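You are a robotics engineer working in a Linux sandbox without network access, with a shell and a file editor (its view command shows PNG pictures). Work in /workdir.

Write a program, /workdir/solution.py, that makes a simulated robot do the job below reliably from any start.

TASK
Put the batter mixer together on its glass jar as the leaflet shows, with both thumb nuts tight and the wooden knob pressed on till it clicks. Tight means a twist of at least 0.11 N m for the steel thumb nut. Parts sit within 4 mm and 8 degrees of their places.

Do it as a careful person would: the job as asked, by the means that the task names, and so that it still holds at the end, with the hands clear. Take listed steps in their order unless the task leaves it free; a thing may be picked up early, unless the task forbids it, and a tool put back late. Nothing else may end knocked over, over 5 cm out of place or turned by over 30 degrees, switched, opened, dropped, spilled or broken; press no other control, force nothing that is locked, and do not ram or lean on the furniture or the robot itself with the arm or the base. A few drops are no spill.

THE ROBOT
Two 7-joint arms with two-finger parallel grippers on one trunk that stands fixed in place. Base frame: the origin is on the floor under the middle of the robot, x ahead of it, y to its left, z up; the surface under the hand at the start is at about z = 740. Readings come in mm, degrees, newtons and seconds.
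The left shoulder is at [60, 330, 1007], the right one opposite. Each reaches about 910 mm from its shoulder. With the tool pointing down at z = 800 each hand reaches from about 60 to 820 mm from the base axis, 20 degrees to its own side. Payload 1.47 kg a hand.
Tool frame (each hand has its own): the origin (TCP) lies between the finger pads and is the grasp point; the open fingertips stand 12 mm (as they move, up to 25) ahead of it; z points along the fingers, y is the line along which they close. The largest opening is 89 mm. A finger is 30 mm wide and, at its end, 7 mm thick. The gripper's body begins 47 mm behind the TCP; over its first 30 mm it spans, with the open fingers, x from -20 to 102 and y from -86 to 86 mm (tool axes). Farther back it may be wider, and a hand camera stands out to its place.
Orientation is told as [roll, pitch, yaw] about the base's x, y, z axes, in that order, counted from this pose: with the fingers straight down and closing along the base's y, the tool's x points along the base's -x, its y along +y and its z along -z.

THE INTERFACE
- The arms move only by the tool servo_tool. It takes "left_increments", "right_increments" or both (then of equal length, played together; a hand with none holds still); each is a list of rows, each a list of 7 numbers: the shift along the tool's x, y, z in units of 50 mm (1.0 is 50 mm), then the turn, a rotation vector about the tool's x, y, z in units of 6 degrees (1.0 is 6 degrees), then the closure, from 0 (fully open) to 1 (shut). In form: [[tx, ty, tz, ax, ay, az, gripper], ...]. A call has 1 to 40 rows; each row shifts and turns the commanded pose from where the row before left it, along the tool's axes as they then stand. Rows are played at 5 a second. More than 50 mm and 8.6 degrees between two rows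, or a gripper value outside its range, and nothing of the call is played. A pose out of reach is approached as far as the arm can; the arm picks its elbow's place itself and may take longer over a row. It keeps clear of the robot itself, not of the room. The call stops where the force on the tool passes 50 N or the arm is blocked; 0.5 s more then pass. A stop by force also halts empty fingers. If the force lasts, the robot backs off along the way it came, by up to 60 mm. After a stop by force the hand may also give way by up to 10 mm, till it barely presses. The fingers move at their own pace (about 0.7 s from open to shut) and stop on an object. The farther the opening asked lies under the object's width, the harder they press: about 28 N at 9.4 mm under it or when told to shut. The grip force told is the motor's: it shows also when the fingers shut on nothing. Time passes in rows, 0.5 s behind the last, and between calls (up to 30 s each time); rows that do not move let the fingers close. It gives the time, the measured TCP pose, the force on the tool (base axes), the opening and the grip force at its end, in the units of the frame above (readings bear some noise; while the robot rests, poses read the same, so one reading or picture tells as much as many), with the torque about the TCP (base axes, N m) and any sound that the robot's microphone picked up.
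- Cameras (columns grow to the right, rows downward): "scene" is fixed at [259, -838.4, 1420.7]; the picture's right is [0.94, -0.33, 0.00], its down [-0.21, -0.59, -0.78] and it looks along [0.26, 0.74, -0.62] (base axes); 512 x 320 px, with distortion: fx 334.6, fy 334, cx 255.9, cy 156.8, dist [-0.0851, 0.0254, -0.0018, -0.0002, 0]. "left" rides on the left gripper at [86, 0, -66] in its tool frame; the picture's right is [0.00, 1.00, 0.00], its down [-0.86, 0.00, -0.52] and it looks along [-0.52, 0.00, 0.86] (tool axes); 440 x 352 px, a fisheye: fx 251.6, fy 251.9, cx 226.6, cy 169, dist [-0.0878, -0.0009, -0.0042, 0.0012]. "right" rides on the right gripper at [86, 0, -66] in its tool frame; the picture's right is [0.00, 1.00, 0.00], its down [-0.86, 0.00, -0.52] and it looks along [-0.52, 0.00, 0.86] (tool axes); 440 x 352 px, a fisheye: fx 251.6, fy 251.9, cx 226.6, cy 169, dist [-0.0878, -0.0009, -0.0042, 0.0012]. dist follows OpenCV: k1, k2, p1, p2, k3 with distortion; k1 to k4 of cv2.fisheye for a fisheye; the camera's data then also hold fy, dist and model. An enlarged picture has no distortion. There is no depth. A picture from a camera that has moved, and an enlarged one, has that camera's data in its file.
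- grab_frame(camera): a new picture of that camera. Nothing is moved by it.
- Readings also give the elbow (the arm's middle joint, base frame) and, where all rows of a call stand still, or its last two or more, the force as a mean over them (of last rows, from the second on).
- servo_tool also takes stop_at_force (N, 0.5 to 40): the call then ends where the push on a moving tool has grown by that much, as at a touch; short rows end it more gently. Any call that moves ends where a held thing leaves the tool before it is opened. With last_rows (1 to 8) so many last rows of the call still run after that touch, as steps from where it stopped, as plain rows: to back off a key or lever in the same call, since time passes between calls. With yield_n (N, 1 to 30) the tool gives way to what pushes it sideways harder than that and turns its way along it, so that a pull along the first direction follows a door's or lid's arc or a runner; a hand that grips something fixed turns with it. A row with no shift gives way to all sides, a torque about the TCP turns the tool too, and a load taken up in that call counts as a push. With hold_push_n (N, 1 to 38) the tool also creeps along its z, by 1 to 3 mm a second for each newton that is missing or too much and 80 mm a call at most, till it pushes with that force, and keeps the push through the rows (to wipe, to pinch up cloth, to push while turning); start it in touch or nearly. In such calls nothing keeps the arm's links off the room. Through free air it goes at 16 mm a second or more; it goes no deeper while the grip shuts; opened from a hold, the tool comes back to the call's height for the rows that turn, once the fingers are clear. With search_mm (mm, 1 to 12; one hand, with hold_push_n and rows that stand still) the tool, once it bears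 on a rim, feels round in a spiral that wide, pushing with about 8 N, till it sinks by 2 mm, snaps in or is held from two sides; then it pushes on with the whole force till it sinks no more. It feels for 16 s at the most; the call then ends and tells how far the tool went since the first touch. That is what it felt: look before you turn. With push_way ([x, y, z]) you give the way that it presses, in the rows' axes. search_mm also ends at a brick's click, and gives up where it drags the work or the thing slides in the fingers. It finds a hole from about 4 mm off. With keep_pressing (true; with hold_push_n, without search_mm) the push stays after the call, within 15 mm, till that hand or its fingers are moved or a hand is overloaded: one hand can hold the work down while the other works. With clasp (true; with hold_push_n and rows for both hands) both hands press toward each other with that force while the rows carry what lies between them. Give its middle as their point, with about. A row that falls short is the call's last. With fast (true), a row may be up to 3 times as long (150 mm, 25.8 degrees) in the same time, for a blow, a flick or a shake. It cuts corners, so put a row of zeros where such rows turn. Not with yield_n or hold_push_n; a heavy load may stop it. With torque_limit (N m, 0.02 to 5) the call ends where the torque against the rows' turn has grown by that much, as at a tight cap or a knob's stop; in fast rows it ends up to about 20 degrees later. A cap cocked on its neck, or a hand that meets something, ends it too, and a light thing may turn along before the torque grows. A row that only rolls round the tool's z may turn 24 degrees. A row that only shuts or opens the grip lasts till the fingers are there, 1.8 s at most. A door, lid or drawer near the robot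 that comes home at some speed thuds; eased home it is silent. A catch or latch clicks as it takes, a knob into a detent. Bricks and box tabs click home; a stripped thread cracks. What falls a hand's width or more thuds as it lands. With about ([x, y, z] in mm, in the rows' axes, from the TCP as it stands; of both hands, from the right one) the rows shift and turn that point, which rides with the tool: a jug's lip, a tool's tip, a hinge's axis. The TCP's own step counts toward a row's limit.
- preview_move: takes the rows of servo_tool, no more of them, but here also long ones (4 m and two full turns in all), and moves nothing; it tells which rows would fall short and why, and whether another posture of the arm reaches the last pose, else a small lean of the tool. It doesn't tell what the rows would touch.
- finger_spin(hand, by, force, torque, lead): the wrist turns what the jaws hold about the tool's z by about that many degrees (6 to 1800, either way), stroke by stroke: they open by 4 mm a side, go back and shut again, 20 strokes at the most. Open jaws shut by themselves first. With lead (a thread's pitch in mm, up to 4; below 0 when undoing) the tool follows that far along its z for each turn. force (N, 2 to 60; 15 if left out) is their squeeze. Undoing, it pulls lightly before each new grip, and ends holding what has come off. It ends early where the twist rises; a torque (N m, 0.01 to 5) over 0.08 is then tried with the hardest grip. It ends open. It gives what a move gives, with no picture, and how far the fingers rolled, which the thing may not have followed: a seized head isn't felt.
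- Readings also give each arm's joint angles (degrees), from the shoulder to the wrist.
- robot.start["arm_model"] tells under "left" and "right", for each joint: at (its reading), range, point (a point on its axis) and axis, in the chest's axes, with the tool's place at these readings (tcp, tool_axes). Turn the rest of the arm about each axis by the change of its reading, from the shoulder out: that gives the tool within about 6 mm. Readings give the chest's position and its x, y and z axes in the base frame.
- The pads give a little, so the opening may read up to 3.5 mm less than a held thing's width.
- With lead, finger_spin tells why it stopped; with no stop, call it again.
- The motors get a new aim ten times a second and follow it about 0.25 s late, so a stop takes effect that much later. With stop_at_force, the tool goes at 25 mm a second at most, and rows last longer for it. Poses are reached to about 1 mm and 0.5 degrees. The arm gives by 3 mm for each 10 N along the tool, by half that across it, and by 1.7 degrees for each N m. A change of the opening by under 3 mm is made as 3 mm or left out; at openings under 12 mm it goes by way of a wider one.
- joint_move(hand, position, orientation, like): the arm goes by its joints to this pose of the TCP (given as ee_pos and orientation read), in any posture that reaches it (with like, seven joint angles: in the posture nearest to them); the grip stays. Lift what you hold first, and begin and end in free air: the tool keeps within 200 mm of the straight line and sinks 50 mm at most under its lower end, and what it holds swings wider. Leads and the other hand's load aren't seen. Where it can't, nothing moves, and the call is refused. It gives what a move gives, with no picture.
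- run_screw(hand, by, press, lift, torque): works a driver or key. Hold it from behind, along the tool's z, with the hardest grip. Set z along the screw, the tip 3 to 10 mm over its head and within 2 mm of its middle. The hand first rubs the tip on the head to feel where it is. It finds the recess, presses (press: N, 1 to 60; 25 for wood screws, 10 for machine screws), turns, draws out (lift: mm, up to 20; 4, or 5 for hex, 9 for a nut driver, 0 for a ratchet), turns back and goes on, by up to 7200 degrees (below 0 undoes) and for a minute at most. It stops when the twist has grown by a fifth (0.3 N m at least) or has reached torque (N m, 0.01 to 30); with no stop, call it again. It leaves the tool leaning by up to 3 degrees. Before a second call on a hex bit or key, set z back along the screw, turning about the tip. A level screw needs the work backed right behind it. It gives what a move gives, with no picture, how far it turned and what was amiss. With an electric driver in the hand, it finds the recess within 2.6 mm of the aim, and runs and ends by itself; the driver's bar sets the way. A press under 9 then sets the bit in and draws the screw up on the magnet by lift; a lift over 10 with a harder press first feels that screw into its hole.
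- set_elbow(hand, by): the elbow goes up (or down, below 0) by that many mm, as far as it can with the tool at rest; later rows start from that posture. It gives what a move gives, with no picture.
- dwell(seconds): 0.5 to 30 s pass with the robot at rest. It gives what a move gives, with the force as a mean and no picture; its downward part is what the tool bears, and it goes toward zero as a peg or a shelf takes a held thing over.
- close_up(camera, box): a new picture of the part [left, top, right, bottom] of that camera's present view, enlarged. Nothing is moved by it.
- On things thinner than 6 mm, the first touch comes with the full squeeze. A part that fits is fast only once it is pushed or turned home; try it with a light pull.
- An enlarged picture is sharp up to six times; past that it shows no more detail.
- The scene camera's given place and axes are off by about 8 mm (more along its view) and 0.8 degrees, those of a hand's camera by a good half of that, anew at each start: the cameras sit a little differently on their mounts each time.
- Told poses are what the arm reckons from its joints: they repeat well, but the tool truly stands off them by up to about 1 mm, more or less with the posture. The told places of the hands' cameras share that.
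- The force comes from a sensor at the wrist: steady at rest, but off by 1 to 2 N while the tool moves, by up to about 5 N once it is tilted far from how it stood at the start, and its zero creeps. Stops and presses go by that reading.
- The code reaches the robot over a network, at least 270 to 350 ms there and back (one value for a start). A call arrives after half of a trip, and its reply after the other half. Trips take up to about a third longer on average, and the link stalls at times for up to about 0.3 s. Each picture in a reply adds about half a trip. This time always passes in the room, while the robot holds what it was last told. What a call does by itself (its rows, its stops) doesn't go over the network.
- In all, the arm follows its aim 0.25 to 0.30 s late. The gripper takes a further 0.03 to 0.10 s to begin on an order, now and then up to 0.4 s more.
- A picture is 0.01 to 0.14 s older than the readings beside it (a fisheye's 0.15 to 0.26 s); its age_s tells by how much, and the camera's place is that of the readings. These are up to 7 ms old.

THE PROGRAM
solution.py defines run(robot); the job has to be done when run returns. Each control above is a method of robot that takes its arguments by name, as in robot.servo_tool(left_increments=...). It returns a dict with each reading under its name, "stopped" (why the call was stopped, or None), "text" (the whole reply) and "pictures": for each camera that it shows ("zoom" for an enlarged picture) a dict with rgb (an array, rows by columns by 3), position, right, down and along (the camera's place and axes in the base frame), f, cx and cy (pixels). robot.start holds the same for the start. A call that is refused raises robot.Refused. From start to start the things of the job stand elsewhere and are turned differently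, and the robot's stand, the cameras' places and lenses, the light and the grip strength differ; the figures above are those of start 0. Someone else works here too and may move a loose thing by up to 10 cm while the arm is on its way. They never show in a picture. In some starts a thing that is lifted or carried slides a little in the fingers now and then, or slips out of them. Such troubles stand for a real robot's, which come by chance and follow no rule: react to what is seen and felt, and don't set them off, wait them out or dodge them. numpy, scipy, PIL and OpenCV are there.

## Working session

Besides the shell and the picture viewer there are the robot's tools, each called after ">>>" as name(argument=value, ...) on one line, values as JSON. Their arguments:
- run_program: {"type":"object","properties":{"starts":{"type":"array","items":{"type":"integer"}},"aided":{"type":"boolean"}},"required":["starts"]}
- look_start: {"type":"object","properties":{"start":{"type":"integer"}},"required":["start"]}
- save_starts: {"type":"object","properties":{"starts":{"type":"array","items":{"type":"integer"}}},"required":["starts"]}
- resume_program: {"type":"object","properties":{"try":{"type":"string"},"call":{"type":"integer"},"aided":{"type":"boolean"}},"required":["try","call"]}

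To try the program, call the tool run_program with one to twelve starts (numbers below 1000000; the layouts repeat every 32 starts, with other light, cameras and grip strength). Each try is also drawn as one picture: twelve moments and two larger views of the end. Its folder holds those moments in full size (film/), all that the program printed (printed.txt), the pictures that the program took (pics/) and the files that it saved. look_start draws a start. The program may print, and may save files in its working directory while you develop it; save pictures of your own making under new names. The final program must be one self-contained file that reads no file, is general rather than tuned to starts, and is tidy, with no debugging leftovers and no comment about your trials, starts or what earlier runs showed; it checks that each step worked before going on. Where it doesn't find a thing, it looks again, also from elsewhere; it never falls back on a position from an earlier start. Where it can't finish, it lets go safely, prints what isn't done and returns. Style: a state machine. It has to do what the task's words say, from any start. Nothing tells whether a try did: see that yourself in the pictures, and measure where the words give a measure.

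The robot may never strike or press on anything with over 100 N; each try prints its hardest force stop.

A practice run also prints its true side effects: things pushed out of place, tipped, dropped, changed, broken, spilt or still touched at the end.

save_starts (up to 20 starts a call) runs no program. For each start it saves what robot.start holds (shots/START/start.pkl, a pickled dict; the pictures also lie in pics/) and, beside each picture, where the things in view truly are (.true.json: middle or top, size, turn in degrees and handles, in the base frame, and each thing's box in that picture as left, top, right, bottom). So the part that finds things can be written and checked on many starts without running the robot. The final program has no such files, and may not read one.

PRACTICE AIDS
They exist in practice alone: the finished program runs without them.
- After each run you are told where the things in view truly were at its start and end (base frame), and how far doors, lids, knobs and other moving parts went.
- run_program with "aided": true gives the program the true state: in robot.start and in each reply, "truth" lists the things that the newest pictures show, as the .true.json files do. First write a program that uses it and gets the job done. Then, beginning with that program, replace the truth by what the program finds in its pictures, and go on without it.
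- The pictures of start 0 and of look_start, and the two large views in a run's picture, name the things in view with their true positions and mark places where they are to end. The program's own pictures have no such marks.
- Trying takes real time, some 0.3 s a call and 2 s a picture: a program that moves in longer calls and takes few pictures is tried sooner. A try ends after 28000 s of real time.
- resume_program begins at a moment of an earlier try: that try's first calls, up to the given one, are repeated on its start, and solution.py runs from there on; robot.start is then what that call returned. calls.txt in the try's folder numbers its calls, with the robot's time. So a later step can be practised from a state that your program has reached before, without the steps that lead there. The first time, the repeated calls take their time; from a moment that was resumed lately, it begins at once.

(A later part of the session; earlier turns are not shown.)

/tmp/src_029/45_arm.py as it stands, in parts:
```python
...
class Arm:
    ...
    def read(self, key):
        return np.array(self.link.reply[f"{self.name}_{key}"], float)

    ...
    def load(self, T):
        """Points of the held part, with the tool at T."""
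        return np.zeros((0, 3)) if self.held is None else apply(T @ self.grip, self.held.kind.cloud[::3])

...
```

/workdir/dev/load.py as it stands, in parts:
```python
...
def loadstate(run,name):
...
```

>>> run_program(starts=[1,2,3,4,6,7,10,11])

```text
start 1: the program ran to its end; ended at 1563 s after 574 calls; force stops 0; side effects: none; picture: runs/030_start1/film.png
truly, at the start (base frame, mm): wire beater middle [586.0, 463.0, 756.0], turned -147.0 degrees; wire beater middle [382.0, 263.0, 771.0], turned -121.0 degrees; cream gear plate middle [349.0, 413.0, 775.0], turned 108.0 degrees; small brass gear middle [268.0, -56.0, 758.0], turned -175.0 degrees; small brass gear middle [528.0, 129.0, 758.0], turned -176.0 degrees; large red gear middle [392.0, -258.0, 779.0], turned 102.0 degrees; green bridge middle [420.0, -80.0, 764.0], turned -90.0 degrees; green crank middle [244.0, 213.0, 767.0], turned -10.0 degrees; steel thumb nut middle [268.0, -230.0, 759.0], turned 125.0 degrees; steel thumb nut middle [490.0, -196.0, 759.0], turned -45.0 degrees; wooden crank knob middle [339.0, -61.0, 764.0], turned 21.0 degrees; glass mixer jar middle [415.0, 120.0, 807.0], turned -90.0 degrees; oak parts board middle [395.0, 120.0, 754.0], turned -90.0 degrees; leaflet middle [740.0, 30.0, 873.0], turned -74.0 degrees
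truly, at the end (base frame, mm): wire beater middle [399.0, 145.0, 823.0], turned -91.0 degrees; wire beater middle [399.0, 93.0, 823.0], turned -93.0 degrees; cream gear plate middle [415.0, 119.0, 879.0], turned -91.0 degrees; small brass gear middle [399.0, 93.0, 874.0], turned -94.0 degrees; small brass gear middle [399.0, 145.0, 874.0], turned 178.0 degrees; large red gear middle [424.0, 119.0, 895.0], turned 180.0 degrees; green bridge middle [423.0, 118.0, 885.0], turned -91.0 degrees; green crank middle [244.0, 213.0, 767.0], turned -10.0 degrees; steel thumb nut middle [423.0, 69.0, 896.0], turned 134.0 degrees; steel thumb nut middle [424.0, 169.0, 896.0], turned -48.0 degrees; wooden crank knob middle [339.0, -61.0, 764.0], turned 21.0 degrees; glass mixer jar middle [415.0, 119.0, 807.0], turned -90.0 degrees; oak parts board middle [395.0, 120.0, 754.0], turned -90.0 degrees; leaflet middle [740.0, 30.0, 873.0], turned -74.0 degrees
beater 1: in place
beater 2: in place
plate: in place
brass gear 1: in place
brass gear 2: the right hand did not get where it was sent
brass gear 2: the right hand did not get where it was sent
brass gear 2: in place
red gear: in place
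bridge: in place
thumb nut 1: no free way for the left arm
thumb nut 1: no free way for the left arm
thumb nut 1: no free way for the left arm
thumb nut 1: in place
thumb nut 2: no free way for the right arm

start 2: the program ran to its end; ended at 1319 s after 573 calls; force stops 0; side effects: none; picture: runs/030_start2/film.png
truly, at the start (base frame, mm): wire beater middle [512.0, 404.0, 771.0], turned 54.0 degrees; wire beater middle [591.0, 258.0, 755.0], turned 17.0 degrees; cream gear plate middle [346.0, 392.0, 775.0], turned -154.0 degrees; small brass gear middle [284.0, -166.0, 758.0], turned 88.0 degrees; small brass gear middle [505.0, 81.0, 758.0], turned 164.0 degrees; large red gear middle [495.0, -286.0, 779.0], turned 33.0 degrees; green bridge middle [420.0, -130.0, 764.0], turned -90.0 degrees; green crank middle [224.0, -67.0, 767.0], turned 18.0 degrees; steel thumb nut middle [232.0, -265.0, 759.0], turned -59.0 degrees; steel thumb nut middle [343.0, -284.0, 759.0], turned 91.0 degrees; wooden crank knob middle [599.0, -250.0, 752.0], turned 45.0 degrees; glass mixer jar middle [415.0, 70.0, 807.0], turned -90.0 degrees; oak parts board middle [395.0, 70.0, 754.0], turned -90.0 degrees; leaflet middle [727.0, -31.0, 873.0], turned -88.0 degrees
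truly, at the end (base frame, mm): wire beater middle [399.0, 96.0, 823.0], turned 90.0 degrees; wire beater middle [398.0, 44.0, 823.0], turned -179.0 degrees; cream gear plate middle [414.0, 70.0, 879.0], turned -90.0 degrees; small brass gear middle [397.0, 45.0, 874.0], turned 91.0 degrees; small brass gear middle [399.0, 97.0, 874.0], turned 180.0 degrees; large red gear middle [423.0, 70.0, 895.0], turned 90.0 degrees; green bridge middle [423.0, 71.0, 885.0], turned 89.0 degrees; green crank middle [224.0, -67.0, 767.0], turned 18.0 degrees; steel thumb nut middle [232.0, -265.0, 759.0], turned -59.0 degrees; steel thumb nut middle [343.0, -284.0, 759.0], turned 91.0 degrees; wooden crank knob middle [599.0, -250.0, 752.0], turned 45.0 degrees; glass mixer jar middle [415.0, 70.0, 807.0], turned -90.0 degrees; oak parts board middle [395.0, 70.0, 754.0], turned -90.0 degrees; leaflet middle [727.0, -31.0, 873.0], turned -88.0 degrees
beater 1: the beater has been moved
beater 1: the beater has been moved
beater 1: in place
beater 2: the beater has been moved
beater 2: the jar is not where it was
beater 2: the right hand did not get where it was sent
beater 2: in place
plate: in place
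brass gear 1: in place
brass gear 2: the brass gear is not where it seemed to be
brass gear 2: in place
red gear: in place

start 3: the program ran to its end; ended at 1844 s after 687 calls; force stops 0; side effects: none; picture: runs/030_start3/film.png
truly, at the start (base frame, mm): wire beater middle [551.0, 256.0, 771.0], turned -16.0 degrees; wire beater middle [444.0, 245.0, 771.0], turned 128.0 degrees; cream gear plate middle [484.0, 446.0, 775.0], turned 26.0 degrees; small brass gear middle [329.0, -115.0, 758.0], turned 162.0 degrees; small brass gear middle [477.0, -69.0, 758.0], turned -179.0 degrees; large red gear middle [540.0, -170.0, 779.0], turned -105.0 degrees; green bridge middle [420.0, -80.0, 764.0], turned -90.0 degrees; green crank middle [302.0, -48.0, 767.0], turned 21.0 degrees; steel thumb nut middle [297.0, -168.0, 759.0], turned -32.0 degrees; steel thumb nut middle [362.0, -254.0, 759.0], turned 32.0 degrees; wooden crank knob middle [196.0, -45.0, 752.0], turned -156.0 degrees; glass mixer jar middle [415.0, 120.0, 807.0], turned -90.0 degrees; leaflet middle [733.0, 40.0, 873.0], turned -95.0 degrees; oak parts board middle [395.0, 120.0, 754.0], turned -90.0 degrees
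truly, at the end (base frame, mm): wire beater middle [400.0, 147.0, 823.0], turned 1.0 degrees; wire beater middle [400.0, 95.0, 823.0], turned 180.0 degrees; cream gear plate middle [417.0, 121.0, 879.0], turned -90.0 degrees; small brass gear middle [400.0, 147.0, 874.0], turned 1.0 degrees; small brass gear middle [401.0, 95.0, 874.0], turned 90.0 degrees; large red gear middle [426.0, 121.0, 895.0], turned 179.0 degrees; green bridge middle [426.0, 121.0, 885.0], turned 90.0 degrees; green crank middle [403.0, 122.0, 920.0], turned 179.0 degrees; steel thumb nut middle [426.0, 71.0, 896.0], turned 14.0 degrees; steel thumb nut middle [426.0, 171.0, 896.0], turned -167.0 degrees; wooden crank knob middle [196.0, -45.0, 752.0], turned -156.0 degrees; oak parts board middle [395.0, 120.0, 754.0], turned -90.0 degrees; glass mixer jar middle [415.0, 120.0, 807.0], turned -90.0 degrees
beater 1: in place
beater 2: in place
plate: the plate does not sit in the jaws as it should
plate: in place
brass gear 1: in place
brass gear 2: in place
red gear: in place
bridge: in place
thumb nut 1: in place
thumb nut 2: the thumb nut is not where it seemed to be
thumb nut 2: in place
crank: in place
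knob: the left hand did not get where it was sent
knob: the right hand did not get where it was sent
knob: the right hand did not get where it was sent
knob: the right hand did not get where it was sent

start 4: the program ran to its end; ended at 766 s after 337 calls; force stops 0; side effects: mixer pinion1 is still touched; picture: runs/030_start4/film.png
truly, at the start (base frame, mm): wire beater middle [734.0, 194.0, 756.0], turned -102.0 degrees; wire beater middle [671.0, 40.0, 773.0], turned -169.0 degrees; cream gear plate middle [460.0, 194.0, 775.0], turned 12.0 degrees; small brass gear middle [531.0, -269.0, 758.0], turned -84.0 degrees; small brass gear middle [667.0, -36.0, 758.0], turned 1.0 degrees; large red gear middle [685.0, -400.0, 779.0], turned -142.0 degrees; green bridge middle [570.0, -280.0, 764.0], turned -90.0 degrees; green crank middle [698.0, -140.0, 767.0], turned -109.0 degrees; steel thumb nut middle [560.0, -469.0, 759.0], turned 98.0 degrees; steel thumb nut middle [496.0, -479.0, 759.0], turned -156.0 degrees; wooden crank knob middle [348.0, -306.0, 752.0], turned -153.0 degrees; glass mixer jar middle [565.0, -80.0, 807.0], turned -90.0 degrees; oak parts board middle [545.0, -80.0, 754.0], turned -90.0 degrees
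truly, at the end (base frame, mm): wire beater middle [549.0, -106.0, 823.0], turned -90.0 degrees; wire beater middle [549.0, -54.0, 823.0], turned -180.0 degrees; cream gear plate middle [565.0, -80.0, 879.0], turned -90.0 degrees; small brass gear middle [549.0, -54.0, 874.0], turned -89.0 degrees; small brass gear middle [656.0, -32.0, 803.0], turned -2.0 degrees; large red gear middle [685.0, -400.0, 779.0], turned -142.0 degrees; green bridge middle [570.0, -280.0, 764.0], turned -90.0 degrees; green crank middle [698.0, -140.0, 767.0], turned -109.0 degrees; steel thumb nut middle [560.0, -469.0, 759.0], turned 98.0 degrees; steel thumb nut middle [496.0, -479.0, 759.0], turned -156.0 degrees; wooden crank knob middle [348.0, -306.0, 752.0], turned -153.0 degrees; glass mixer jar middle [565.0, -80.0, 807.0], turned -90.0 degrees; oak parts board middle [545.0, -80.0, 754.0], turned -90.0 degrees; leaflet middle [893.0, -94.0, 873.0], turned -103.0 degrees
beater 1: in place
beater 2: in place
plate: in place
brass gear 1: the brass gear slipped out of the fingers
brass gear 1: in place
brass gear 2: no free way for the left arm
brass gear 2: no free way for the left arm
brass gear 2: no free way for the left arm
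brass gear 2: no free way for the left arm
brass gear 2: no free way for the left arm

start 6: the program ran to its end; ended at 1682 s after 673 calls; force stops 0; side effects: none; picture: runs/030_start6/film.png
truly, at the start (base frame, mm): wire beater middle [383.0, 12.0, 771.0], turned 163.0 degrees; wire beater middle [585.0, 88.0, 771.0], turned -146.0 degrees; cream gear plate middle [477.0, 278.0, 775.0], turned 62.0 degrees; small brass gear middle [655.0, -91.0, 758.0], turned -154.0 degrees; small brass gear middle [582.0, -220.0, 758.0], turned 89.0 degrees; large red gear middle [634.0, -376.0, 779.0], turned 159.0 degrees; green bridge middle [520.0, -230.0, 764.0], turned -90.0 degrees; green crank middle [479.0, 93.0, 767.0], turned -145.0 degrees; steel thumb nut middle [619.0, -313.0, 759.0], turned 162.0 degrees; steel thumb nut middle [382.0, -315.0, 759.0], turned 51.0 degrees; wooden crank knob middle [333.0, -182.0, 763.0], turned -131.0 degrees; glass mixer jar middle [515.0, -30.0, 807.0], turned -90.0 degrees; oak parts board middle [495.0, -30.0, 754.0], turned -90.0 degrees
truly, at the end (base frame, mm): wire beater middle [500.0, -57.0, 823.0], turned 179.0 degrees; wire beater middle [502.0, -5.0, 823.0], turned 178.0 degrees; cream gear plate middle [517.0, -32.0, 879.0], turned -95.0 degrees; small brass gear middle [504.0, -4.0, 874.0], turned 176.0 degrees; small brass gear middle [500.0, -56.0, 874.0], turned 88.0 degrees; large red gear middle [526.0, -33.0, 895.0], turned -3.0 degrees; green bridge middle [526.0, -32.0, 885.0], turned -95.0 degrees; green crank middle [503.0, -32.0, 920.0], turned 177.0 degrees; steel thumb nut middle [522.0, -82.0, 896.0], turned 161.0 degrees; steel thumb nut middle [530.0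, 17.0, 896.0], turned 10.0 degrees; wooden crank knob middle [479.0, -30.0, 936.0], turned 77.0 degrees; glass mixer jar middle [516.0, -31.0, 807.0], turned -90.0 degrees; oak parts board middle [495.0, -30.0, 754.0], turned -90.0 degrees; leaflet middle [812.0, -42.0, 873.0], turned -85.0 degrees
beater 1: no grasp reaches the beater
beater 1: in place
beater 2: in place
plate: in place
brass gear 1: in place
brass gear 2: in place
red gear: in place
bridge: in place
thumb nut 1: in place
thumb nut 2: in place
crank: in place
knob: the knob does not sit right
knob: the knob does not sit right
knob: the knob does not sit right
knob: the knob does not sit right
knob: the knob does not sit right

start 7: the program ran to its end; ended at 1785 s after 689 calls; force stops 0; side effects: none; picture: runs/030_start7/film.png
truly, at the start (base frame, mm): wire beater middle [539.0, 330.0, 771.0], turned 28.0 degrees; wire beater middle [710.0, 403.0, 755.0], turned 168.0 degrees; cream gear plate middle [377.0, 218.0, 775.0], turned 169.0 degrees; small brass gear middle [326.0, -171.0, 758.0], turned -93.0 degrees; small brass gear middle [658.0, 159.0, 758.0], turned 51.0 degrees; large red gear middle [470.0, -285.0, 779.0], turned 100.0 degrees; green bridge middle [520.0, -130.0, 764.0], turned -90.0 degrees; green crank middle [353.0, 94.0, 767.0], turned -123.0 degrees; steel thumb nut middle [395.0, -254.0, 759.0], turned -164.0 degrees; steel thumb nut middle [396.0, -328.0, 759.0], turned -174.0 degrees; wooden crank knob middle [386.0, -70.0, 764.0], turned -145.0 degrees; glass mixer jar middle [515.0, 70.0, 807.0], turned -90.0 degrees; oak parts board middle [495.0, 70.0, 754.0], turned -90.0 degrees
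truly, at the end (base frame, mm): wire beater middle [500.0, 96.0, 823.0], turned 0.0 degrees; wire beater middle [500.0, 44.0, 823.0], turned -179.0 degrees; cream gear plate middle [516.0, 69.0, 879.0], turned -91.0 degrees; small brass gear middle [500.0, 43.0, 874.0], turned -89.0 degrees; small brass gear middle [501.0, 95.0, 874.0], turned -1.0 degrees; large red gear middle [525.0, 69.0, 895.0], turned 89.0 degrees; green bridge middle [526.0, 69.0, 885.0], turned -90.0 degrees; green crank middle [502.0, 70.0, 920.0], turned 179.0 degrees; steel thumb nut middle [525.0, 19.0, 896.0], turned -135.0 degrees; steel thumb nut middle [526.0, 119.0, 896.0], turned -45.0 degrees; wooden crank knob middle [478.0, 70.0, 936.0], turned -15.0 degrees
beater 1: in place
beater 2: in place
plate: in place
brass gear 1: in place
brass gear 2: in place
red gear: in place
bridge: in place
thumb nut 1: no free way for the left arm
thumb nut 1: no free way for the left arm
thumb nut 1: in place
thumb nut 2: in place
crank: in place
knob: the knob does not sit right
knob: in place
The mixer is put together.

start 10: the program ran to its end; ended at 1983 s after 781 calls; force stops 0; side effects: none; picture: runs/030_start10/film.png
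truly, at the start (base frame, mm): wire beater middle [481.0, 220.0, 771.0], turned -109.0 degrees; wire beater middle [650.0, 328.0, 771.0], turned -132.0 degrees; cream gear plate middle [497.0, 351.0, 775.0], turned -18.0 degrees; small brass gear middle [440.0, -63.0, 758.0], turned 18.0 degrees; small brass gear middle [677.0, 159.0, 758.0], turned 35.0 degrees; large red gear middle [649.0, -345.0, 779.0], turned -68.0 degrees; green bridge middle [620.0, -130.0, 764.0], turned -90.0 degrees; green crank middle [561.0, -63.0, 767.0], turned -91.0 degrees; steel thumb nut middle [587.0, -246.0, 759.0], turned -172.0 degrees; steel thumb nut middle [473.0, -265.0, 759.0], turned -28.0 degrees; wooden crank knob middle [571.0, -129.0, 764.0], turned -32.0 degrees; glass mixer jar middle [615.0, 70.0, 807.0], turned -90.0 degrees; oak parts board middle [595.0, 70.0, 754.0], turned -90.0 degrees
truly, at the end (base frame, mm): wire beater middle [599.0, 44.0, 823.0], turned -89.0 degrees; wire beater middle [599.0, 96.0, 823.0], turned 1.0 degrees; cream gear plate middle [614.0, 69.0, 879.0], turned -90.0 degrees; small brass gear middle [598.0, 43.0, 874.0], turned 90.0 degrees; small brass gear middle [598.0, 95.0, 874.0], turned 180.0 degrees; large red gear middle [624.0, 69.0, 895.0], turned -1.0 degrees; green bridge middle [623.0, 69.0, 885.0], turned 90.0 degrees; green crank middle [600.0, 69.0, 920.0], turned 179.0 degrees; steel thumb nut middle [624.0, 19.0, 896.0], turned 133.0 degrees; steel thumb nut middle [623.0, 119.0, 896.0], turned -166.0 degrees; wooden crank knob middle [576.0, 70.0, 938.0], turned -74.0 degrees; glass mixer jar middle [615.0, 70.0, 807.0], turned -90.0 degrees; oak parts board middle [595.0, 70.0, 754.0], turned -90.0 degrees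; leaflet middle [947.0, 60.0, 873.0], turned -83.0 degrees
beater 1: in place
beater 2: in place
plate: in place
brass gear 1: in place
brass gear 2: in place
red gear: in place
bridge: in place
thumb nut 1: in place
thumb nut 2: the thumb nut does not sit right
thumb nut 2: in place
crank: the crank has been moved
crank: in place
knob: the left hand did not get where it was sent
knob: the knob does not sit right
knob: the knob does not sit right
knob: the knob does not sit right

start 11: the program ran to its end; ended at 371 s after 164 calls; force stops 0; side effects: none; picture: runs/030_start11/film.png
truly, at the start (base frame, mm): wire beater middle [724.0, -42.0, 767.0], turned 104.0 degrees; wire beater middle [758.0, 240.0, 767.0], turned 87.0 degrees; cream gear plate middle [594.0, 260.0, 775.0], turned 35.0 degrees; small brass gear middle [575.0, 98.0, 758.0], turned 50.0 degrees; small brass gear middle [689.0, 71.0, 758.0], turned -164.0 degrees; large red gear middle [435.0, -355.0, 779.0], turned 104.0 degrees; green bridge middle [620.0, -230.0, 764.0], turned -90.0 degrees; green crank middle [508.0, -254.0, 767.0], turned 76.0 degrees; steel thumb nut middle [670.0, -405.0, 759.0], turned 85.0 degrees; steel thumb nut middle [612.0, -396.0, 759.0], turned 106.0 degrees; wooden crank knob middle [579.0, -298.0, 764.0], turned 14.0 degrees; glass mixer jar middle [615.0, -30.0, 807.0], turned -90.0 degrees; oak parts board middle [595.0, -30.0, 754.0], turned -90.0 degrees
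truly, at the end (base frame, mm): wire beater middle [724.0, -42.0, 767.0], turned 104.0 degrees; wire beater middle [600.0, -6.0, 823.0], turned -179.0 degrees; cream gear plate middle [594.0, 260.0, 775.0], turned 35.0 degrees; small brass gear middle [575.0, 98.0, 758.0], turned 50.0 degrees; small brass gear middle [689.0, 71.0, 758.0], turned -164.0 degrees; large red gear middle [435.0, -355.0, 779.0], turned 104.0 degrees; green bridge middle [620.0, -230.0, 764.0], turned -90.0 degrees; green crank middle [508.0, -254.0, 767.0], turned 76.0 degrees; steel thumb nut middle [670.0, -405.0, 759.0], turned 85.0 degrees; steel thumb nut middle [612.0, -396.0, 759.0], turned 106.0 degrees; wooden crank knob middle [579.0, -298.0, 764.0], turned 14.0 degrees; glass mixer jar middle [615.0, -30.0, 807.0], turned -90.0 degrees; leaflet middle [921.0, -87.0, 873.0], turned -87.0 degrees; oak parts board middle [595.0, -30.0, 754.0], turned -90.0 degrees
beater 1: in place
beater 2: no grasp reaches the beater
beater 2: no grasp reaches the beater
beater 2: no grasp reaches the beater
beater 2: no grasp reaches the beater
beater 2: no grasp reaches the beater
beater 2: no grasp reaches the beater
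```

```bash
cd /workdir
for s in 1 2 3 4 6 7 10 11; do echo "--- $s"; grep -n -E '^!!' runs/030_start$s/log.txt | cut -c1-200; tail -1 runs/030_start$s/log.txt | cut -c1-150; grep '^==' runs/030_start$s/log.txt | tail -1; done
```

```text
--- 1
126:!!  ['find', 'tour', 'go'] the right hand did not get where it was sent
131:!!  ['find', 'tour', 'go'] the right hand did not get where it was sent
207:!!  ['tighten', '__enter__', 'leaning', 'go', 'route'] no free way for the left arm
213:!!  ['tighten', '__enter__', 'leaning', 'go', 'route'] no free way for the left arm
220:!!  ['tighten', '__enter__', 'leaning', 'go', 'route'] no free way for the left arm
239:!!  ['find', 'tour', 'go', 'route'] no free way for the right arm
274:!!  ['check', 'inspect', 'tour', 'go'] the right hand did not get where it was sent
!!  ['check', 'inspect', 'tour', 'go'] the right hand did not get where it was sent
== #566 t=1550 real=2297 thumb nut 2: check
--- 2
43:!!  ['hand_over', 'take'] the beater has been moved
55:!!  ['hand_over', 'take'] the beater has been moved
91:!!  ['hand_over', 'take'] the beater has been moved
115:!!  ['check', 'inspect'] the jar is not where it was
124:!!  ['check', 'inspect', 'tour', 'go'] the right hand did not get where it was sent
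171:!!  ['find', 'refute'] the brass gear is not where it seemed to be
233:!!  ['check', 'inspect'] the plate is not where it was
!!  ['check', 'inspect'] the plate is not where it was
== #566 t=1310 real=1564 bridge: check
--- 3
97:!!  ['fit', 'check_grip'] the plate does not sit in the jaws as it should
236:!!  ['find', 'refute'] the thumb nut is not where it seemed to be
308:!!  ['pick', 'go'] the left hand did not get where it was sent
315:!!  ['find', 'tour', 'go'] the right hand did not get where it was sent
320:!!  ['find', 'tour', 'go'] the right hand did not get where it was sent
329:!!  ['pick', 'use', 'go'] the right hand did not get where it was sent
339:!!  ['pick', 'go'] the left hand did not get where it was sent
!!  ['pick', 'go'] the left hand did not get where it was sent
== #683 t=1828 real=3091 knob: pick
--- 4
115:!!  ['pick', 'line', 'line', 'call'] the brass gear slipped out of the fingers
150:!!  ['fit', 'inspect', 'tour', 'go', 'route'] no free way for the left arm
153:!!  ['fit', 'inspect', 'tour', 'go', 'route'] no free way for the left arm
156:!!  ['fit', 'inspect', 'tour', 'go', 'route'] no free way for the left arm
159:!!  ['fit', 'inspect', 'tour', 'go', 'route'] no free way for the left arm
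162:!!  ['fit', 'inspect', 'tour', 'go', 'route'] no free way for the left arm
165:!!  ['fit', 'inspect', 'tour', 'go', 'route'] no free way for the left arm
!!  ['fit', 'inspect', 'tour', 'go', 'route'] no free way for the left arm
== #337 t=765 real=952 brass gear 2: fit
--- 6
30:!!  ['plan'] no grasp reaches the beater
302:!!  ['check'] the knob does not sit right
307:!!  ['check'] the knob does not sit right
313:!!  ['check'] the knob does not sit right
319:!!  ['check'] the knob does not sit right
325:!!  ['check'] the knob does not sit right
331:!!  ['check'] the knob does not sit right
!!  ['check'] the knob does not sit right
== #666 t=1674 real=2949 knob: check
--- 7
205:!!  ['tighten', '__enter__', 'leaning', 'go', 'route'] no free way for the left arm
211:!!  ['tighten', '__enter__', 'leaning', 'go', 'route'] no free way for the left arm
316:!!  ['check'] the knob does not sit right
== #686 t=1775 real=3000 end: finish
== #686 t=1775 real=3000 end: finish
--- 10
236:!!  ['check'] the thumb nut does not sit right
267:!!  ['pick', 'take'] the crank has been moved
319:!!  ['pick', 'go'] the left hand did not get where it was sent
341:!!  ['check'] the knob does not sit right
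346:!!  ['check'] the knob does not sit right
367:!!  ['check'] the knob does not sit right
373:!!  ['check'] the knob does not sit right
!!  ['check'] the knob does not sit right
== #771 t=1973 real=3225 knob: check
--- 11
61:!!  ['plan'] no grasp reaches the beater
68:!!  ['plan'] no grasp reaches the beater
75:!!  ['plan'] no grasp reaches the beater
82:!!  ['plan'] no grasp reaches the beater
89:!!  ['plan'] no grasp reaches the beater
96:!!  ['plan'] no grasp reaches the beater
104:!!  ['plan'] no grasp reaches the beater
!!  ['plan'] no grasp reaches the beater
== #163 t=371 real=533 beater 2: plan
```

```bash
cd /workdir && sed -n '120,135p;200,222p;236,241p;262,275p' runs/030_start1/log.txt | cut -c1-420
```

```text
  fit55 locate l brass gear a=0.76 core [399.18 147.22 873.95] tilt 0.4 yaw 179.2 d [-0.25  0.05 -0.49] r [-0.08  0.36  0.12]
== #267 t=629 real=843 brass gear 2: choose
== #267 t=629 real=843 brass gear 2: find
   #269 joint_move right {'hand': 'right'} pos [266.6 -40.7 975.5] F [ 0.4  0.4 -0.4] M [-0.05  0.05  0.  ] gap 88.8 stop=None []
   refused joint_move was refused: it found no way there; nothing moved
   #278 off right [ 2.31 -4.6  -3.22] 5.1 at [244.49  11.5  980.72]
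!!  ['find', 'tour', 'go'] the right hand did not get where it was sent
== #278 t=654 real=862 brass gear 2: choose
== #278 t=654 real=862 brass gear 2: find
   refused joint_move was refused: it found no way there; nothing moved
   #287 off right [ 2.31 -4.7  -3.42] 5.2 at [244.49  11.5  980.72]
!!  ['find', 'tour', 'go'] the right hand did not get where it was sent
== #287 t=669 real=873 brass gear 2: choose
== #287 t=669 real=873 brass gear 2: find
   #289 joint_move right {'hand': 'right'} pos [248.7   3.7 978.7] F [ 0.5  1.2 -1.6] M [-0.29 -0.03 -0.12] gap 88.8 stop=None []
  fit56 identify r brass gear a=0.81 core [267.9  -55.97 758.1 ] tilt 0.3 yaw 4.7
  fit81 inspect r plate a=0.75 core [416.03 120.89 868.23] tilt 0.2 yaw -89.9 d [-0.08  0.3   0.12] r [ 0.07 -0.1  -0.06]
  fit82 held r thumb nut a=0.66 core [425.4  171.12 922.11] d [-0.07 -0.01  0.08] r [ 0.01 -0.2   0.12]
   #428 servo_tool right {'stop_at_force': 5} pos [424.5 171.  923.3] F [ 0.5  0.3 -0.2] M [-0.05  0.09  0.  ] gap 26.0 stop=stopped in row 13 (right hand): the force on the tool changed by as much as was asked; the commanded pose now lies on the row's line, as far along as the tool got []
== #430 t=985 real=1190 thumb nut 1: check
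  fit83 inspect r plate a=0.75 core [416.07 120.78 868.21] tilt 0.1 yaw -90.0 d [ 0.11  0.04 -0.02] r [-0.06  0.01 -0.12]
  fit84 locate r thumb nut a=0.79 core [425.31 170.65 903.46] tilt 0.4 yaw 60.0 d [ 0.01 -0.35 -0.13] r [ 0.12 -0.4   0.04]
== #437 t=992 real=1198 thumb nut 1: tighten
!!  ['tighten', '__enter__', 'leaning', 'go', 'route'] no free way for the left arm
== #440 t=1003 real=1205 thumb nut 1: choose
== #440 t=1003 real=1205 thumb nut 1: check
  fit85 inspect r plate a=0.77 core [415.96 120.78 867.99] tilt 0.2 yaw -90.2 d [ 0.   -0.11 -0.22] r [-0.12  0.23 -0.2 ]
  fit86 locate r thumb nut a=0.81 core [424.71 170.91 903.65] tilt 0.5 yaw 60.3 d [0.02 0.51 0.22] r [-0.35 -0.42  0.53]
== #447 t=1012 real=1215 thumb nut 1: tighten
!!  ['tighten', '__enter__', 'leaning', 'go', 'route'] no free way for the left arm
== #449 t=1018 real=1219 thumb nut 1: choose
== #449 t=1018 real=1219 thumb nut 1: check
  fit87 inspect r plate a=0.74 core [416.04 120.75 868.3 ] tilt 0.1 yaw -90.2 d [0.03 0.08 0.31] r [ 0.03 -0.29  0.05]
  fit88 locate r thumb nut a=0.80 core [425.05 170.59 903.41] tilt 0.5 yaw 60.0 d [-0.23 -0.01 -0.31] r [ 0.14 -0.45 -0.35]
== #456 t=1026 real=1227 thumb nut 1: tighten
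   #458 off right [-1.26 -0.12 -1.68] 0.2 at [425.06 170.62 968.68]
!!  ['tighten', '__enter__', 'leaning', 'go', 'route'] no free way for the left arm
== #458 t=1034 real=1233 thumb nut 1: choose
== #458 t=1034 real=1233 thumb nut 1: check
  fit95 locate r thumb nut a=0.79 core [423.29 169.92 897.84] tilt 0.3 yaw 102.7 d [-0.19  0.03 -0.3 ] r [ 0.02 -0.29 -0.58]
== #493 t=1240 real=1564 thumb nut 2: choose
== #493 t=1240 real=1564 thumb nut 2: find
!!  ['find', 'tour', 'go', 'route'] no free way for the right arm
== #493 t=1240 real=1564 thumb nut 2: choose
== #493 t=1240 real=1564 thumb nut 2: find
   #544 off left [-0.18  1.27  1.66] 0.1 at [430.18 179.43 918.44]
   #545 off left [-0.08  1.27  2.98] 0.3 at [430.18 179.43 916.92]
   #549 servo_tool right {'stop_at_force': 5} pos [423.6  70.4 924. ] F [0.7 0.  0.1] M [0.02 0.1  0.  ] gap 37.2 stop=None []
   #553 finger_spin right {'hand': 'right', 'by': 780, 'lead': 1.0, 'torque': 0.2} pos [423.2  68.6 923.2] F [ 0.7  0.2 -0.2] M [-0.01  0.1   0.  ] gap 40.8 stop=None ['fingers rolled: 780.0']
  fit103 screw_down r thumb nut a=0.82 core [423.88  68.41 901.68] tilt 0.1 yaw -179.6 d [-0.47  1.39  0.12] r [ 0.19 -0.44 29.98]
   #558 finger_spin right {'hand': 'right', 'by': 780, 'lead': 1.0, 'torque': 0.2} pos [424.8  67.7 920.2] F [ 0.7  0.2 -0.5] M [-0.02  0.11  0.  ] gap 40.8 stop=None ['fingers rolled: 780.0']
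  fit104 screw_down r thumb nut a=0.84 core [424.57  68.63 899.35] tilt 0.1 yaw -148.9 d [-0.69 -0.21 -0.33] r [-0.06  0.18 30.74]
   #563 finger_spin right {'hand': 'right', 'by': 780, 'lead': 1.0, 'torque': 0.2} pos [423.9  68.6 919.4] F [ 0.4  0.2 -0.1] M [-0.02  0.07  0.01] gap 40.4 stop=the twist at the wrist rose to the torque asked for ['fingers rolled: 607.0']
  fit105 screw_down r thumb nut a=0.85 core [423.69  68.8  897.65] tilt 0.4 yaw -136.2 d [ 0.66 -0.59 -0.44] r [ 0.39  0.09 12.7 ]
== #566 t=1550 real=2297 thumb nut 2: check
   #567 off left [-2.5  -0.35  0.6 ] 0.5 at [ 330.    478.65 1100.  ]
   #572 off right [ 26.03 -11.45  11.55] 17.9 at [316.47 178.25 977.85]
!!  ['check', 'inspect', 'tour', 'go'] the right hand did not get where it was sent
```

```bash
cd /workdir && sed -n '296,340p' runs/030_start3/log.txt | cut -c1-420; echo; sed -n '312,320p' runs/030_start10/log.txt | cut -c1-420; echo;  sed -n '116,125p' runs/030_start2/log.txt | cut -c1-420
```

```text
== #643 t=1735 real=3002 crank: check
  fit119 inspect r plate a=0.71 core [417.12 121.27 868.1 ] tilt 0.1 yaw -92.5 d [ 0.25 -0.24  0.12] r [ 0.05 -0.2   3.35]
  fit120 locate r crank a=0.67 core [403.26 122.21 914.5 ] tilt 2.2 yaw 179.1 d [-0.34 -1.14 -0.6 ] r [-0.18  2.17 -3.41]
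== #650 t=1743 real=3012 knob: choose
== #650 t=1743 real=3012 knob: find
  fit121 identify r knob a=0.60 core [195.23 -46.7  752.57] tilt 80.4 yaw -83.4
  fit122 identify r stand a=0.13 core [192.12 -52.82 754.98] tilt 9.3 yaw -1.8
== #654 t=1753 real=3021 knob: plan
  plan left cost 9.5 gcost 4.5 tilt 35 side -112 pitch 45 g [23.24 -0.   32.27] room 30.0 open 11 7.8s
== #654 t=1753 real=3031 knob: pick
   #657 joint_move left {'hand': 'left'} pos [ 182.4  -79.  1018.8] F [0.6 1.1 0.2] M [-0.14  0.09 -0.03] gap 36.0 stop=None []
   #658 off left [  0.36  -0.03 166.19] 0.4 at [182.54 -78.57 814.21]
!!  ['pick', 'go'] the left hand did not get where it was sent
== #658 t=1776 real=3048 knob: choose
== #658 t=1776 real=3048 knob: find
   #659 off left [ 2.6  0.4 -3.6] 0.5 at [ 330.   478.5 1100. ]
   #660 joint_move right {'hand': 'right'} pos [ 184.   -46.2 1008.5] F [ 0.1 -1.2  0.7] M [0.19 0.03 0.03] gap 88.7 stop=None []
   refused joint_move was refused: it found no way there; nothing moved
   #669 off right [ 11.4  -17.8   -7.67] 13.8 at [ 130.5    -9.2  1013.37]
!!  ['find', 'tour', 'go'] the right hand did not get where it was sent
== #669 t=1801 real=3065 knob: choose
== #669 t=1801 real=3065 knob: find
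   #673 joint_move right {'hand': 'right'} pos [ 157.8   18.2 1013.3] F [ 0.1 -0.9  0.1] M [0.07 0.01 0.09] gap 88.7 stop=None []
   #674 off right [  0.07  -0.04 184.28] 0.3 at [157.93  18.14 797.52]
!!  ['find', 'tour', 'go'] the right hand did not get where it was sent
== #674 t=1811 real=3072 knob: choose
== #674 t=1811 real=3072 knob: find
  fit123 identify r knob a=0.60 core [194.78 -47.18 752.29] tilt 80.5 yaw -117.4
  fit124 identify r stand a=0.15 core [192.34 -53.38 754.54] tilt 9.6 yaw 3.8
== #678 t=1817 real=3078 knob: plan
  plan left cost 9.4 gcost 4.5 tilt 35 side -112 pitch 45 g [23.24 -0.   32.27] room 30.0 open 11 2.4s
== #678 t=1817 real=3081 knob: pick
   #679 off right [   0.1   -0.1 -214.4] 0.0 at [ 158.1   17.9 1012.8]
!!  ['pick', 'use', 'go'] the right hand did not get where it was sent
== #679 t=1823 real=3084 knob: choose
== #679 t=1823 real=3084 knob: find
  fit125 identify r knob a=0.61 core [194.85 -47.06 752.45] tilt 80.5 yaw -133.8
  fit126 identify r stand a=0.13 core [191.52 -51.72 755.47] tilt 4.4 yaw -6.2
== #683 t=1828 real=3090 knob: plan
  plan left cost 9.3 gcost 4.5 tilt 35 side -112 pitch 45 g [23.24 -0.   32.27] room 30.0 open 11 0.9s
== #683 t=1828 real=3091 knob: pick
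   #685 joint_move right {'hand': 'right'} pos [ 329.6 -478.9 1100. ] F [-0.1 -1.   0.5] M [ 0.15 -0.03 -0.02] gap 88.7 stop=None []
   #686 off left [ 5.89 26.58 12.25] 5.5 at [182.11 -78.98 814.05]
!!  ['pick', 'go'] the left hand did not get where it was sent

  fit120 identify r knob a=0.66 core [495.9  -24.48 764.07] tilt 79.8 yaw 163.4
  fit121 identify r stand a=0.20 core [488.46 -24.03 762.15] tilt 7.8 yaw 3.0
== #672 t=1753 real=3010 knob: plan
  plan left cost 6.7 gcost 1.7 tilt 35 side 180 pitch 45 g [16.88 -0.   34.39] room 30.0 open 11 8.8s
== #672 t=1753 real=3018 knob: pick
   #673 off right [-2.2  -0.73 -1.2 ] 0.5 at [ 330.   -478.47 1100.  ]
   #675 off left [-5.33 13.24  8.92] 5.1 at [459.03 -24.44 820.18]
!!  ['pick', 'go'] the left hand did not get where it was sent
== #675 t=1778 real=3033 knob: choose

== #297 t=724 real=993 beater 2: survey
   #298 off right [ 0.9  -0.35 -2.3 ] 0.5 at [ 330.   -478.65 1100.  ]
  stock rails 421,-130; plate 345,393; red gear 495,-281; bridge 421,-127; crank 222,-67; brass gear 504,83; brass gear 290,-161; beater 190,-412; thumb nut 341,-283; thumb nut 228,-262; knob 598,-245; stand 506,326; stand 286,-161; jar 415,71; beater 400,96; beater 399,45 board [397.27  67.35 751.99] leaf [629.95 -28.83 747.69]
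== #330 t=781 real=1055 beater 2: calibrate
== #330 t=781 real=1055 beater 2: choose
== #330 t=781 real=1055 beater 2: check
   #331 joint_move right {'hand': 'right'} pos [430.4  71.6 979.8] F [ 0.6 -0.5 -0.2] M [0.07 0.08 0.03] gap 88.8 stop=None []
   #334 off right [19.96 -9.91  8.6 ] 10.0 at [316.34 128.81 931.5 ]
!!  ['check', 'inspect', 'tour', 'go'] the right hand did not get where it was sent
== #334 t=808 real=1070 beater 2: choose
```

```bash
cd /workdir && for p in "1 278" "1 572" "3 658" "3 669" "3 674" "3 679" "3 686" "10 675" "2 334"; do set -- $p; echo "--- $p"; grep -E "^ *$2[ :.]" runs/030_start$1/calls.txt | cut -c1-700; done; head -5 runs/030_start1/calls.txt | cut -c1-300; python3 - <<'EOF'
import pickle
s=pickle.load(open('/workdir/shots/0/start.pkl','rb'))
import numpy as np
np.set_printoptions(precision=2,suppress=True)
for k,v in s['arm_model']['right'].items(): print(k,np.array(v) if not isinstance(v,str) else v)
print(s['arm_model'].keys())
EOF
```

```text
--- 1 278
278 654.0 s servo_tool
--- 1 572
572 1562.6 s servo_tool
--- 3 658
658 1776.5 s servo_tool
--- 3 669
669 1800.9 s servo_tool
--- 3 674
674 1810.9 s servo_tool
--- 3 679
679 1822.7 s servo_tool
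--- 3 686
686 1843.4 s servo_tool
--- 10 675
675 1778.2 s servo_tool
--- 2 334
334 808.3 s servo_tool
1 6.2 s servo_tool
2 9.7 s joint_move
3 10.1 s close_up
4 12.8 s servo_tool
5 13.1 s close_up
at [  75.63  -46.58  -38.79  118.09  -27.5   100.11 -138.48]
range [[-175.  175.]
 [-116.  118.]
 [-175.  175.]
 [  -3.  181.]
 [-175.  175.]
 [ -95.  178.]
 [-175.  175.]]
point [[  60.  -330.     0. ]
 [  60.  -330.     0. ]
 [   7.2 -536.2  201.4]
 [  46.  -517.1  231.1]
 [ 313.3 -328.7  359. ]
 [ 313.3 -328.7  359. ]
 [ 370.3 -278.3  262. ]]
axis [[ 0.    0.    1.  ]
 [-0.97  0.25  0.  ]
 [-0.18 -0.7   0.69]
 [-0.65  0.61  0.46]
 [ 0.74  0.65  0.18]
 [-0.66  0.75  0.  ]
 [-0.    0.   -1.  ]]
slides [False False False False False False False]
tcp [ 370.2 -278.2  112.2]
tool_axes [[-1.  0.  0.]
 [ 0.  1.  0.]
 [-0.  0. -1.]]
dict_keys(['left', 'right'])
```

View /workdir/runs/030_start3/film.png

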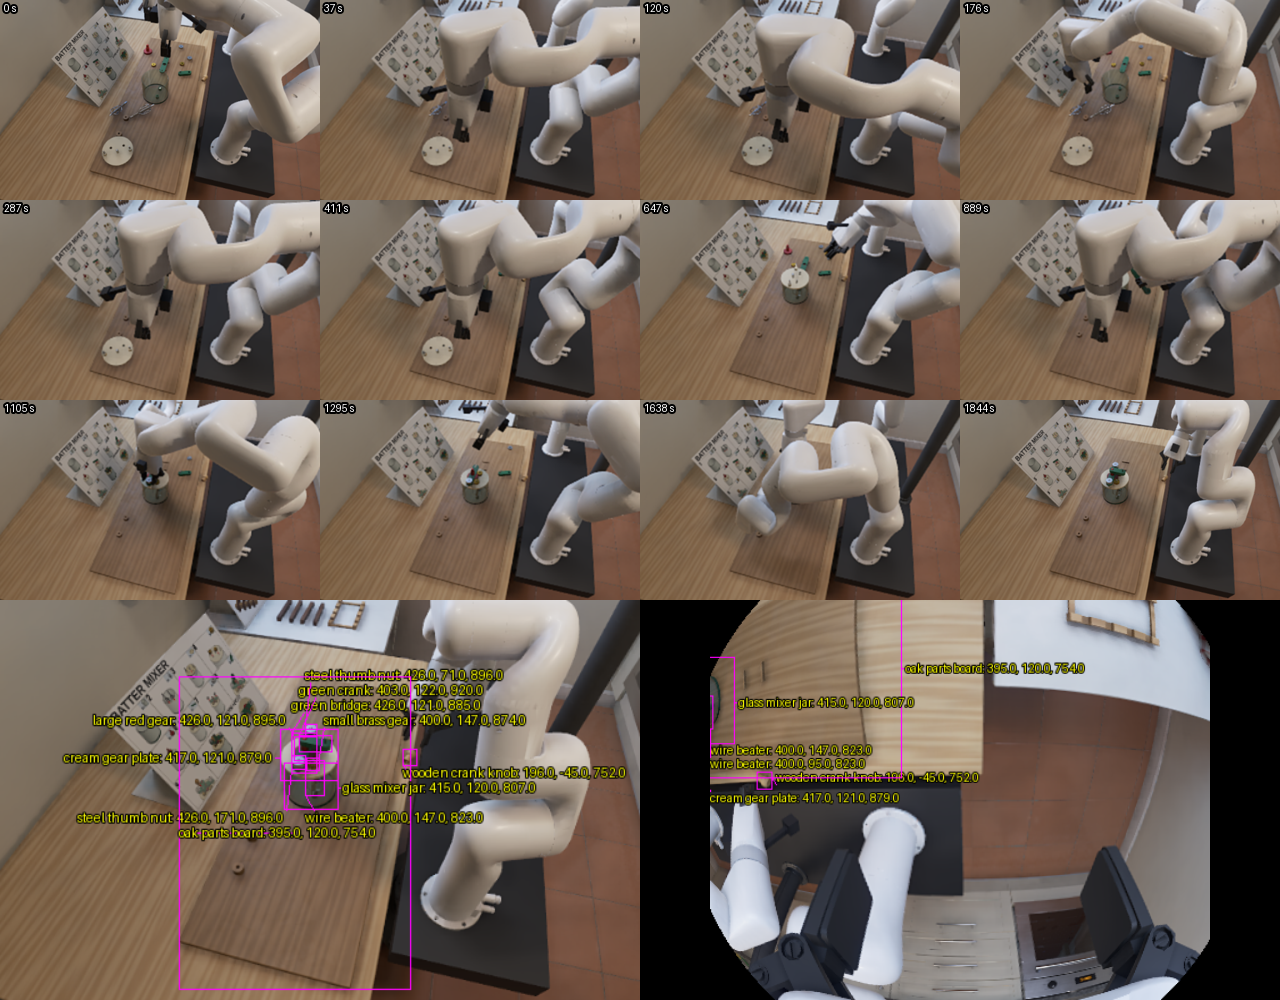

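```bash
cd /workdir && cat > /tmp/a.py <<'EOF'
exec(open('/workdir/dev/load.py').read())
for s,n in [(1,278),(1,287),(3,658),(3,669),(3,674),(3,679),(10,675),(2,334)]:
    j=loadstate(f'030_start{s}/'[:-1] if s!=1 else '030_start1',f'{n}_choose') if s!=1 else None
    if j is None:
        import glob as g
        _g=glob.glob; glob.glob=lambda p:['/workdir/runs/030_start1']; j=loadstate('x',f'{n}_choose'); glob.glob=_g
    print('---',s,n); print('\n'.join(l for l in j.link.reply['text'].split('\n') if not any(k in l for k in('chest','torque','gripper_force','finger_gap','time_s'))))
EOF
python3 /tmp/a.py
```

```text
--- 1 278
left_ee_pos: [330.0, 478.4, 1100.2]
left_orientation: [0.3, 0.1, 179.9]
left_force: [0.1, 0.4, -0.4]
left_joint angles: [-29.1, -32.4, 0.1, 124.6, 0.3, 87.9, -29.2]
left_elbow: [-37.9, 275.0, 1282.0]
right_ee_pos: [246.8, 6.9, 977.5]
right_orientation: [6.2, 59.1, 126.0]
right_force: [1.0, 0.8, -1.2]
right_joint angles: [57.7, 21.4, 28.8, 100.9, -38.1, 114.2, 149.4]
right_elbow: [119.3, -190.2, 1263.1]
right hand out of reach, approached as far as the arm can: row 3 (row 3: the arm would meet the other arm; short by 6.0 mm and 5.0 degrees)
right joints allow a turn about the tool's z of: [20.0, -340.0]
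--- 1 287
left_ee_pos: [330.1, 478.5, 1100.2]
left_orientation: [0.3, 0.1, 179.9]
left_force: [0.2, 0.5, 0.1]
left_joint angles: [-29.1, -32.4, 0.1, 124.6, 0.3, 87.9, -29.1]
left_elbow: [-38.0, 275.0, 1282.0]
right_ee_pos: [246.8, 6.8, 977.3]
right_orientation: [5.9, 58.9, 125.7]
right_force: [1.0, 1.0, -1.4]
right_joint angles: [56.5, 21.4, 30.1, 101.0, -38.3, 114.3, 149.8]
right_elbow: [119.9, -191.1, 1262.8]
right hand out of reach, approached as far as the arm can: row 3 (row 3: the arm would meet the other arm; short by 6.0 mm and 5.0 degrees)
right joints allow a turn about the tool's z of: [30.0, -350.0]
--- 3 658
left_ee_pos: [182.9, -78.6, 980.4]
left_orientation: [0.0, -35.7, 68.5]
left_force: [0.6, 1.4, -0.1]
left_joint angles: [69.1, 17.4, 16.3, 94.2, -19.7, 101.8, -23.7]
left_elbow: [95.0, 198.0, 1272.1]
left hand out of reach, approached as far as the arm can: row 2 (row 2: the arm would meet the other arm; short by 7.0 mm and 0.0 degrees)
right_ee_pos: [331.1, -477.6, 1100.6]
right_orientation: [0.0, 0.0, -179.6]
right_force: [0.0, -0.8, 0.8]
right_joint angles: [-51.5, -34.1, 15.8, 124.3, 8.7, 88.8, -38.9]
right_elbow: [-5.0, -225.1, 1278.1]
left joints allow a turn about the tool's z of: [190.0, -30.0]
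--- 3 669
left_ee_pos: [332.6, 478.5, 1096.3]
left_orientation: [0.4, 0.0, 179.7]
left_force: [-0.2, 0.4, 0.1]
left_joint angles: [26.8, -43.5, -35.3, 123.6, -23.2, 93.9, -2.4]
left_elbow: [-79.1, 433.9, 1248.9]
right_ee_pos: [141.9, -27.0, 1005.7]
right_orientation: [15.5, 52.0, 163.7]
right_force: [-0.2, -1.3, -0.1]
right_joint angles: [48.5, -6.5, 51.6, 124.0, -31.1, 100.3, 127.8]
right_elbow: [28.7, -303.0, 1302.1]
right hand out of reach, approached as far as the arm can: row 1 (row 1: the arm would meet the robot's body; short by 12.0 mm and 7.0 degrees)
right joints allow a turn about the tool's z of: [20.0, -300.0]
--- 3 674
left_ee_pos: [332.6, 478.5, 1096.3]
left_orientation: [0.4, 0.0, 179.7]
left_force: [0.1, 0.2, 0.1]
left_joint angles: [26.7, -43.5, -35.3, 123.6, -23.1, 93.9, -2.4]
left_elbow: [-79.1, 433.9, 1248.9]
right_ee_pos: [158.0, 18.1, 981.8]
right_orientation: [0.3, 63.3, 120.1]
right_force: [0.2, -0.8, -0.1]
right_joint angles: [105.3, 23.2, -14.6, 97.7, -24.5, 115.8, 149.9]
right_elbow: [30.0, -169.9, 1255.9]
right hand out of reach, approached as far as the arm can: row 2 (row 2: the arm would meet the other arm; short by 16.0 mm and 0.0 degrees)
right joints allow a turn about the tool's z of: [30.0, -200.0]
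--- 3 679
left_ee_pos: [332.6, 478.5, 1096.4]
left_orientation: [0.4, 0.0, 179.7]
left_force: [0.0, 0.3, 0.2]
left_joint angles: [26.7, -43.5, -35.3, 123.6, -23.1, 93.9, -2.4]
left_elbow: [-79.1, 433.9, 1248.9]
right_ee_pos: [158.2, 17.8, 798.4]
right_orientation: [0.3, 62.7, 120.3]
right_force: [0.1, -0.9, -0.5]
right_joint angles: [105.0, 40.5, -15.5, 103.4, -18.4, 93.5, 156.5]
right_elbow: [13.8, -105.0, 1197.0]
right hand out of reach, approached as far as the arm can: row 1 (row 1: the arm would meet the other arm; short by 24.0 mm and 0.0 degrees)
right joints allow a turn about the tool's z of: [20.0, 0.0]
--- 10 675
left_ee_pos: [453.7, -11.2, 829.1]
left_orientation: [1.7, -34.8, -5.9]
left_force: [-0.3, 0.0, 0.6]
left_joint angles: [-51.9, -68.5, 101.3, 130.6, 81.4, 33.1, 175.3]
left_elbow: [-70.2, 80.9, 1104.8]
left hand out of reach, approached as far as the arm can: row 26 (row 26: joint 7 at its end (1 is at the shoulder); short by 16.0 mm and 5.0 degrees)
right_ee_pos: [327.9, -478.9, 1098.6]
right_orientation: [-0.2, 0.2, 179.7]
right_force: [-0.2, -0.5, 0.2]
right_joint angles: [54.3, -62.1, -42.0, 121.2, -38.5, 108.3, 17.5]
right_elbow: [-52.0, -545.7, 1179.0]
left joints allow a turn about the tool's z of: [360.0, 0.0]
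--- 2 334
left_ee_pos: [329.7, 479.1, 1100.0]
left_orientation: [0.0, 0.1, 179.8]
left_force: [0.1, 0.0, -0.4]
left_joint angles: [-20.8, -32.8, -5.7, 124.7, -3.0, 87.8, -25.7]
left_elbow: [-49.0, 293.9, 1282.2]
right_ee_pos: [336.3, 118.9, 940.1]
right_orientation: [3.0, 54.5, 157.5]
right_force: [0.6, 0.0, -0.3]
right_joint angles: [69.6, 22.3, 10.8, 103.6, -56.0, 82.9, 126.9]
right_elbow: [105.9, -178.0, 1258.1]
right hand out of reach, approached as far as the arm can: row 8 (row 8: the arm would meet the other arm; short by 9.0 mm and 4.0 degrees)
right joints allow a turn about the tool's z of: [50.0, -300.0]
```

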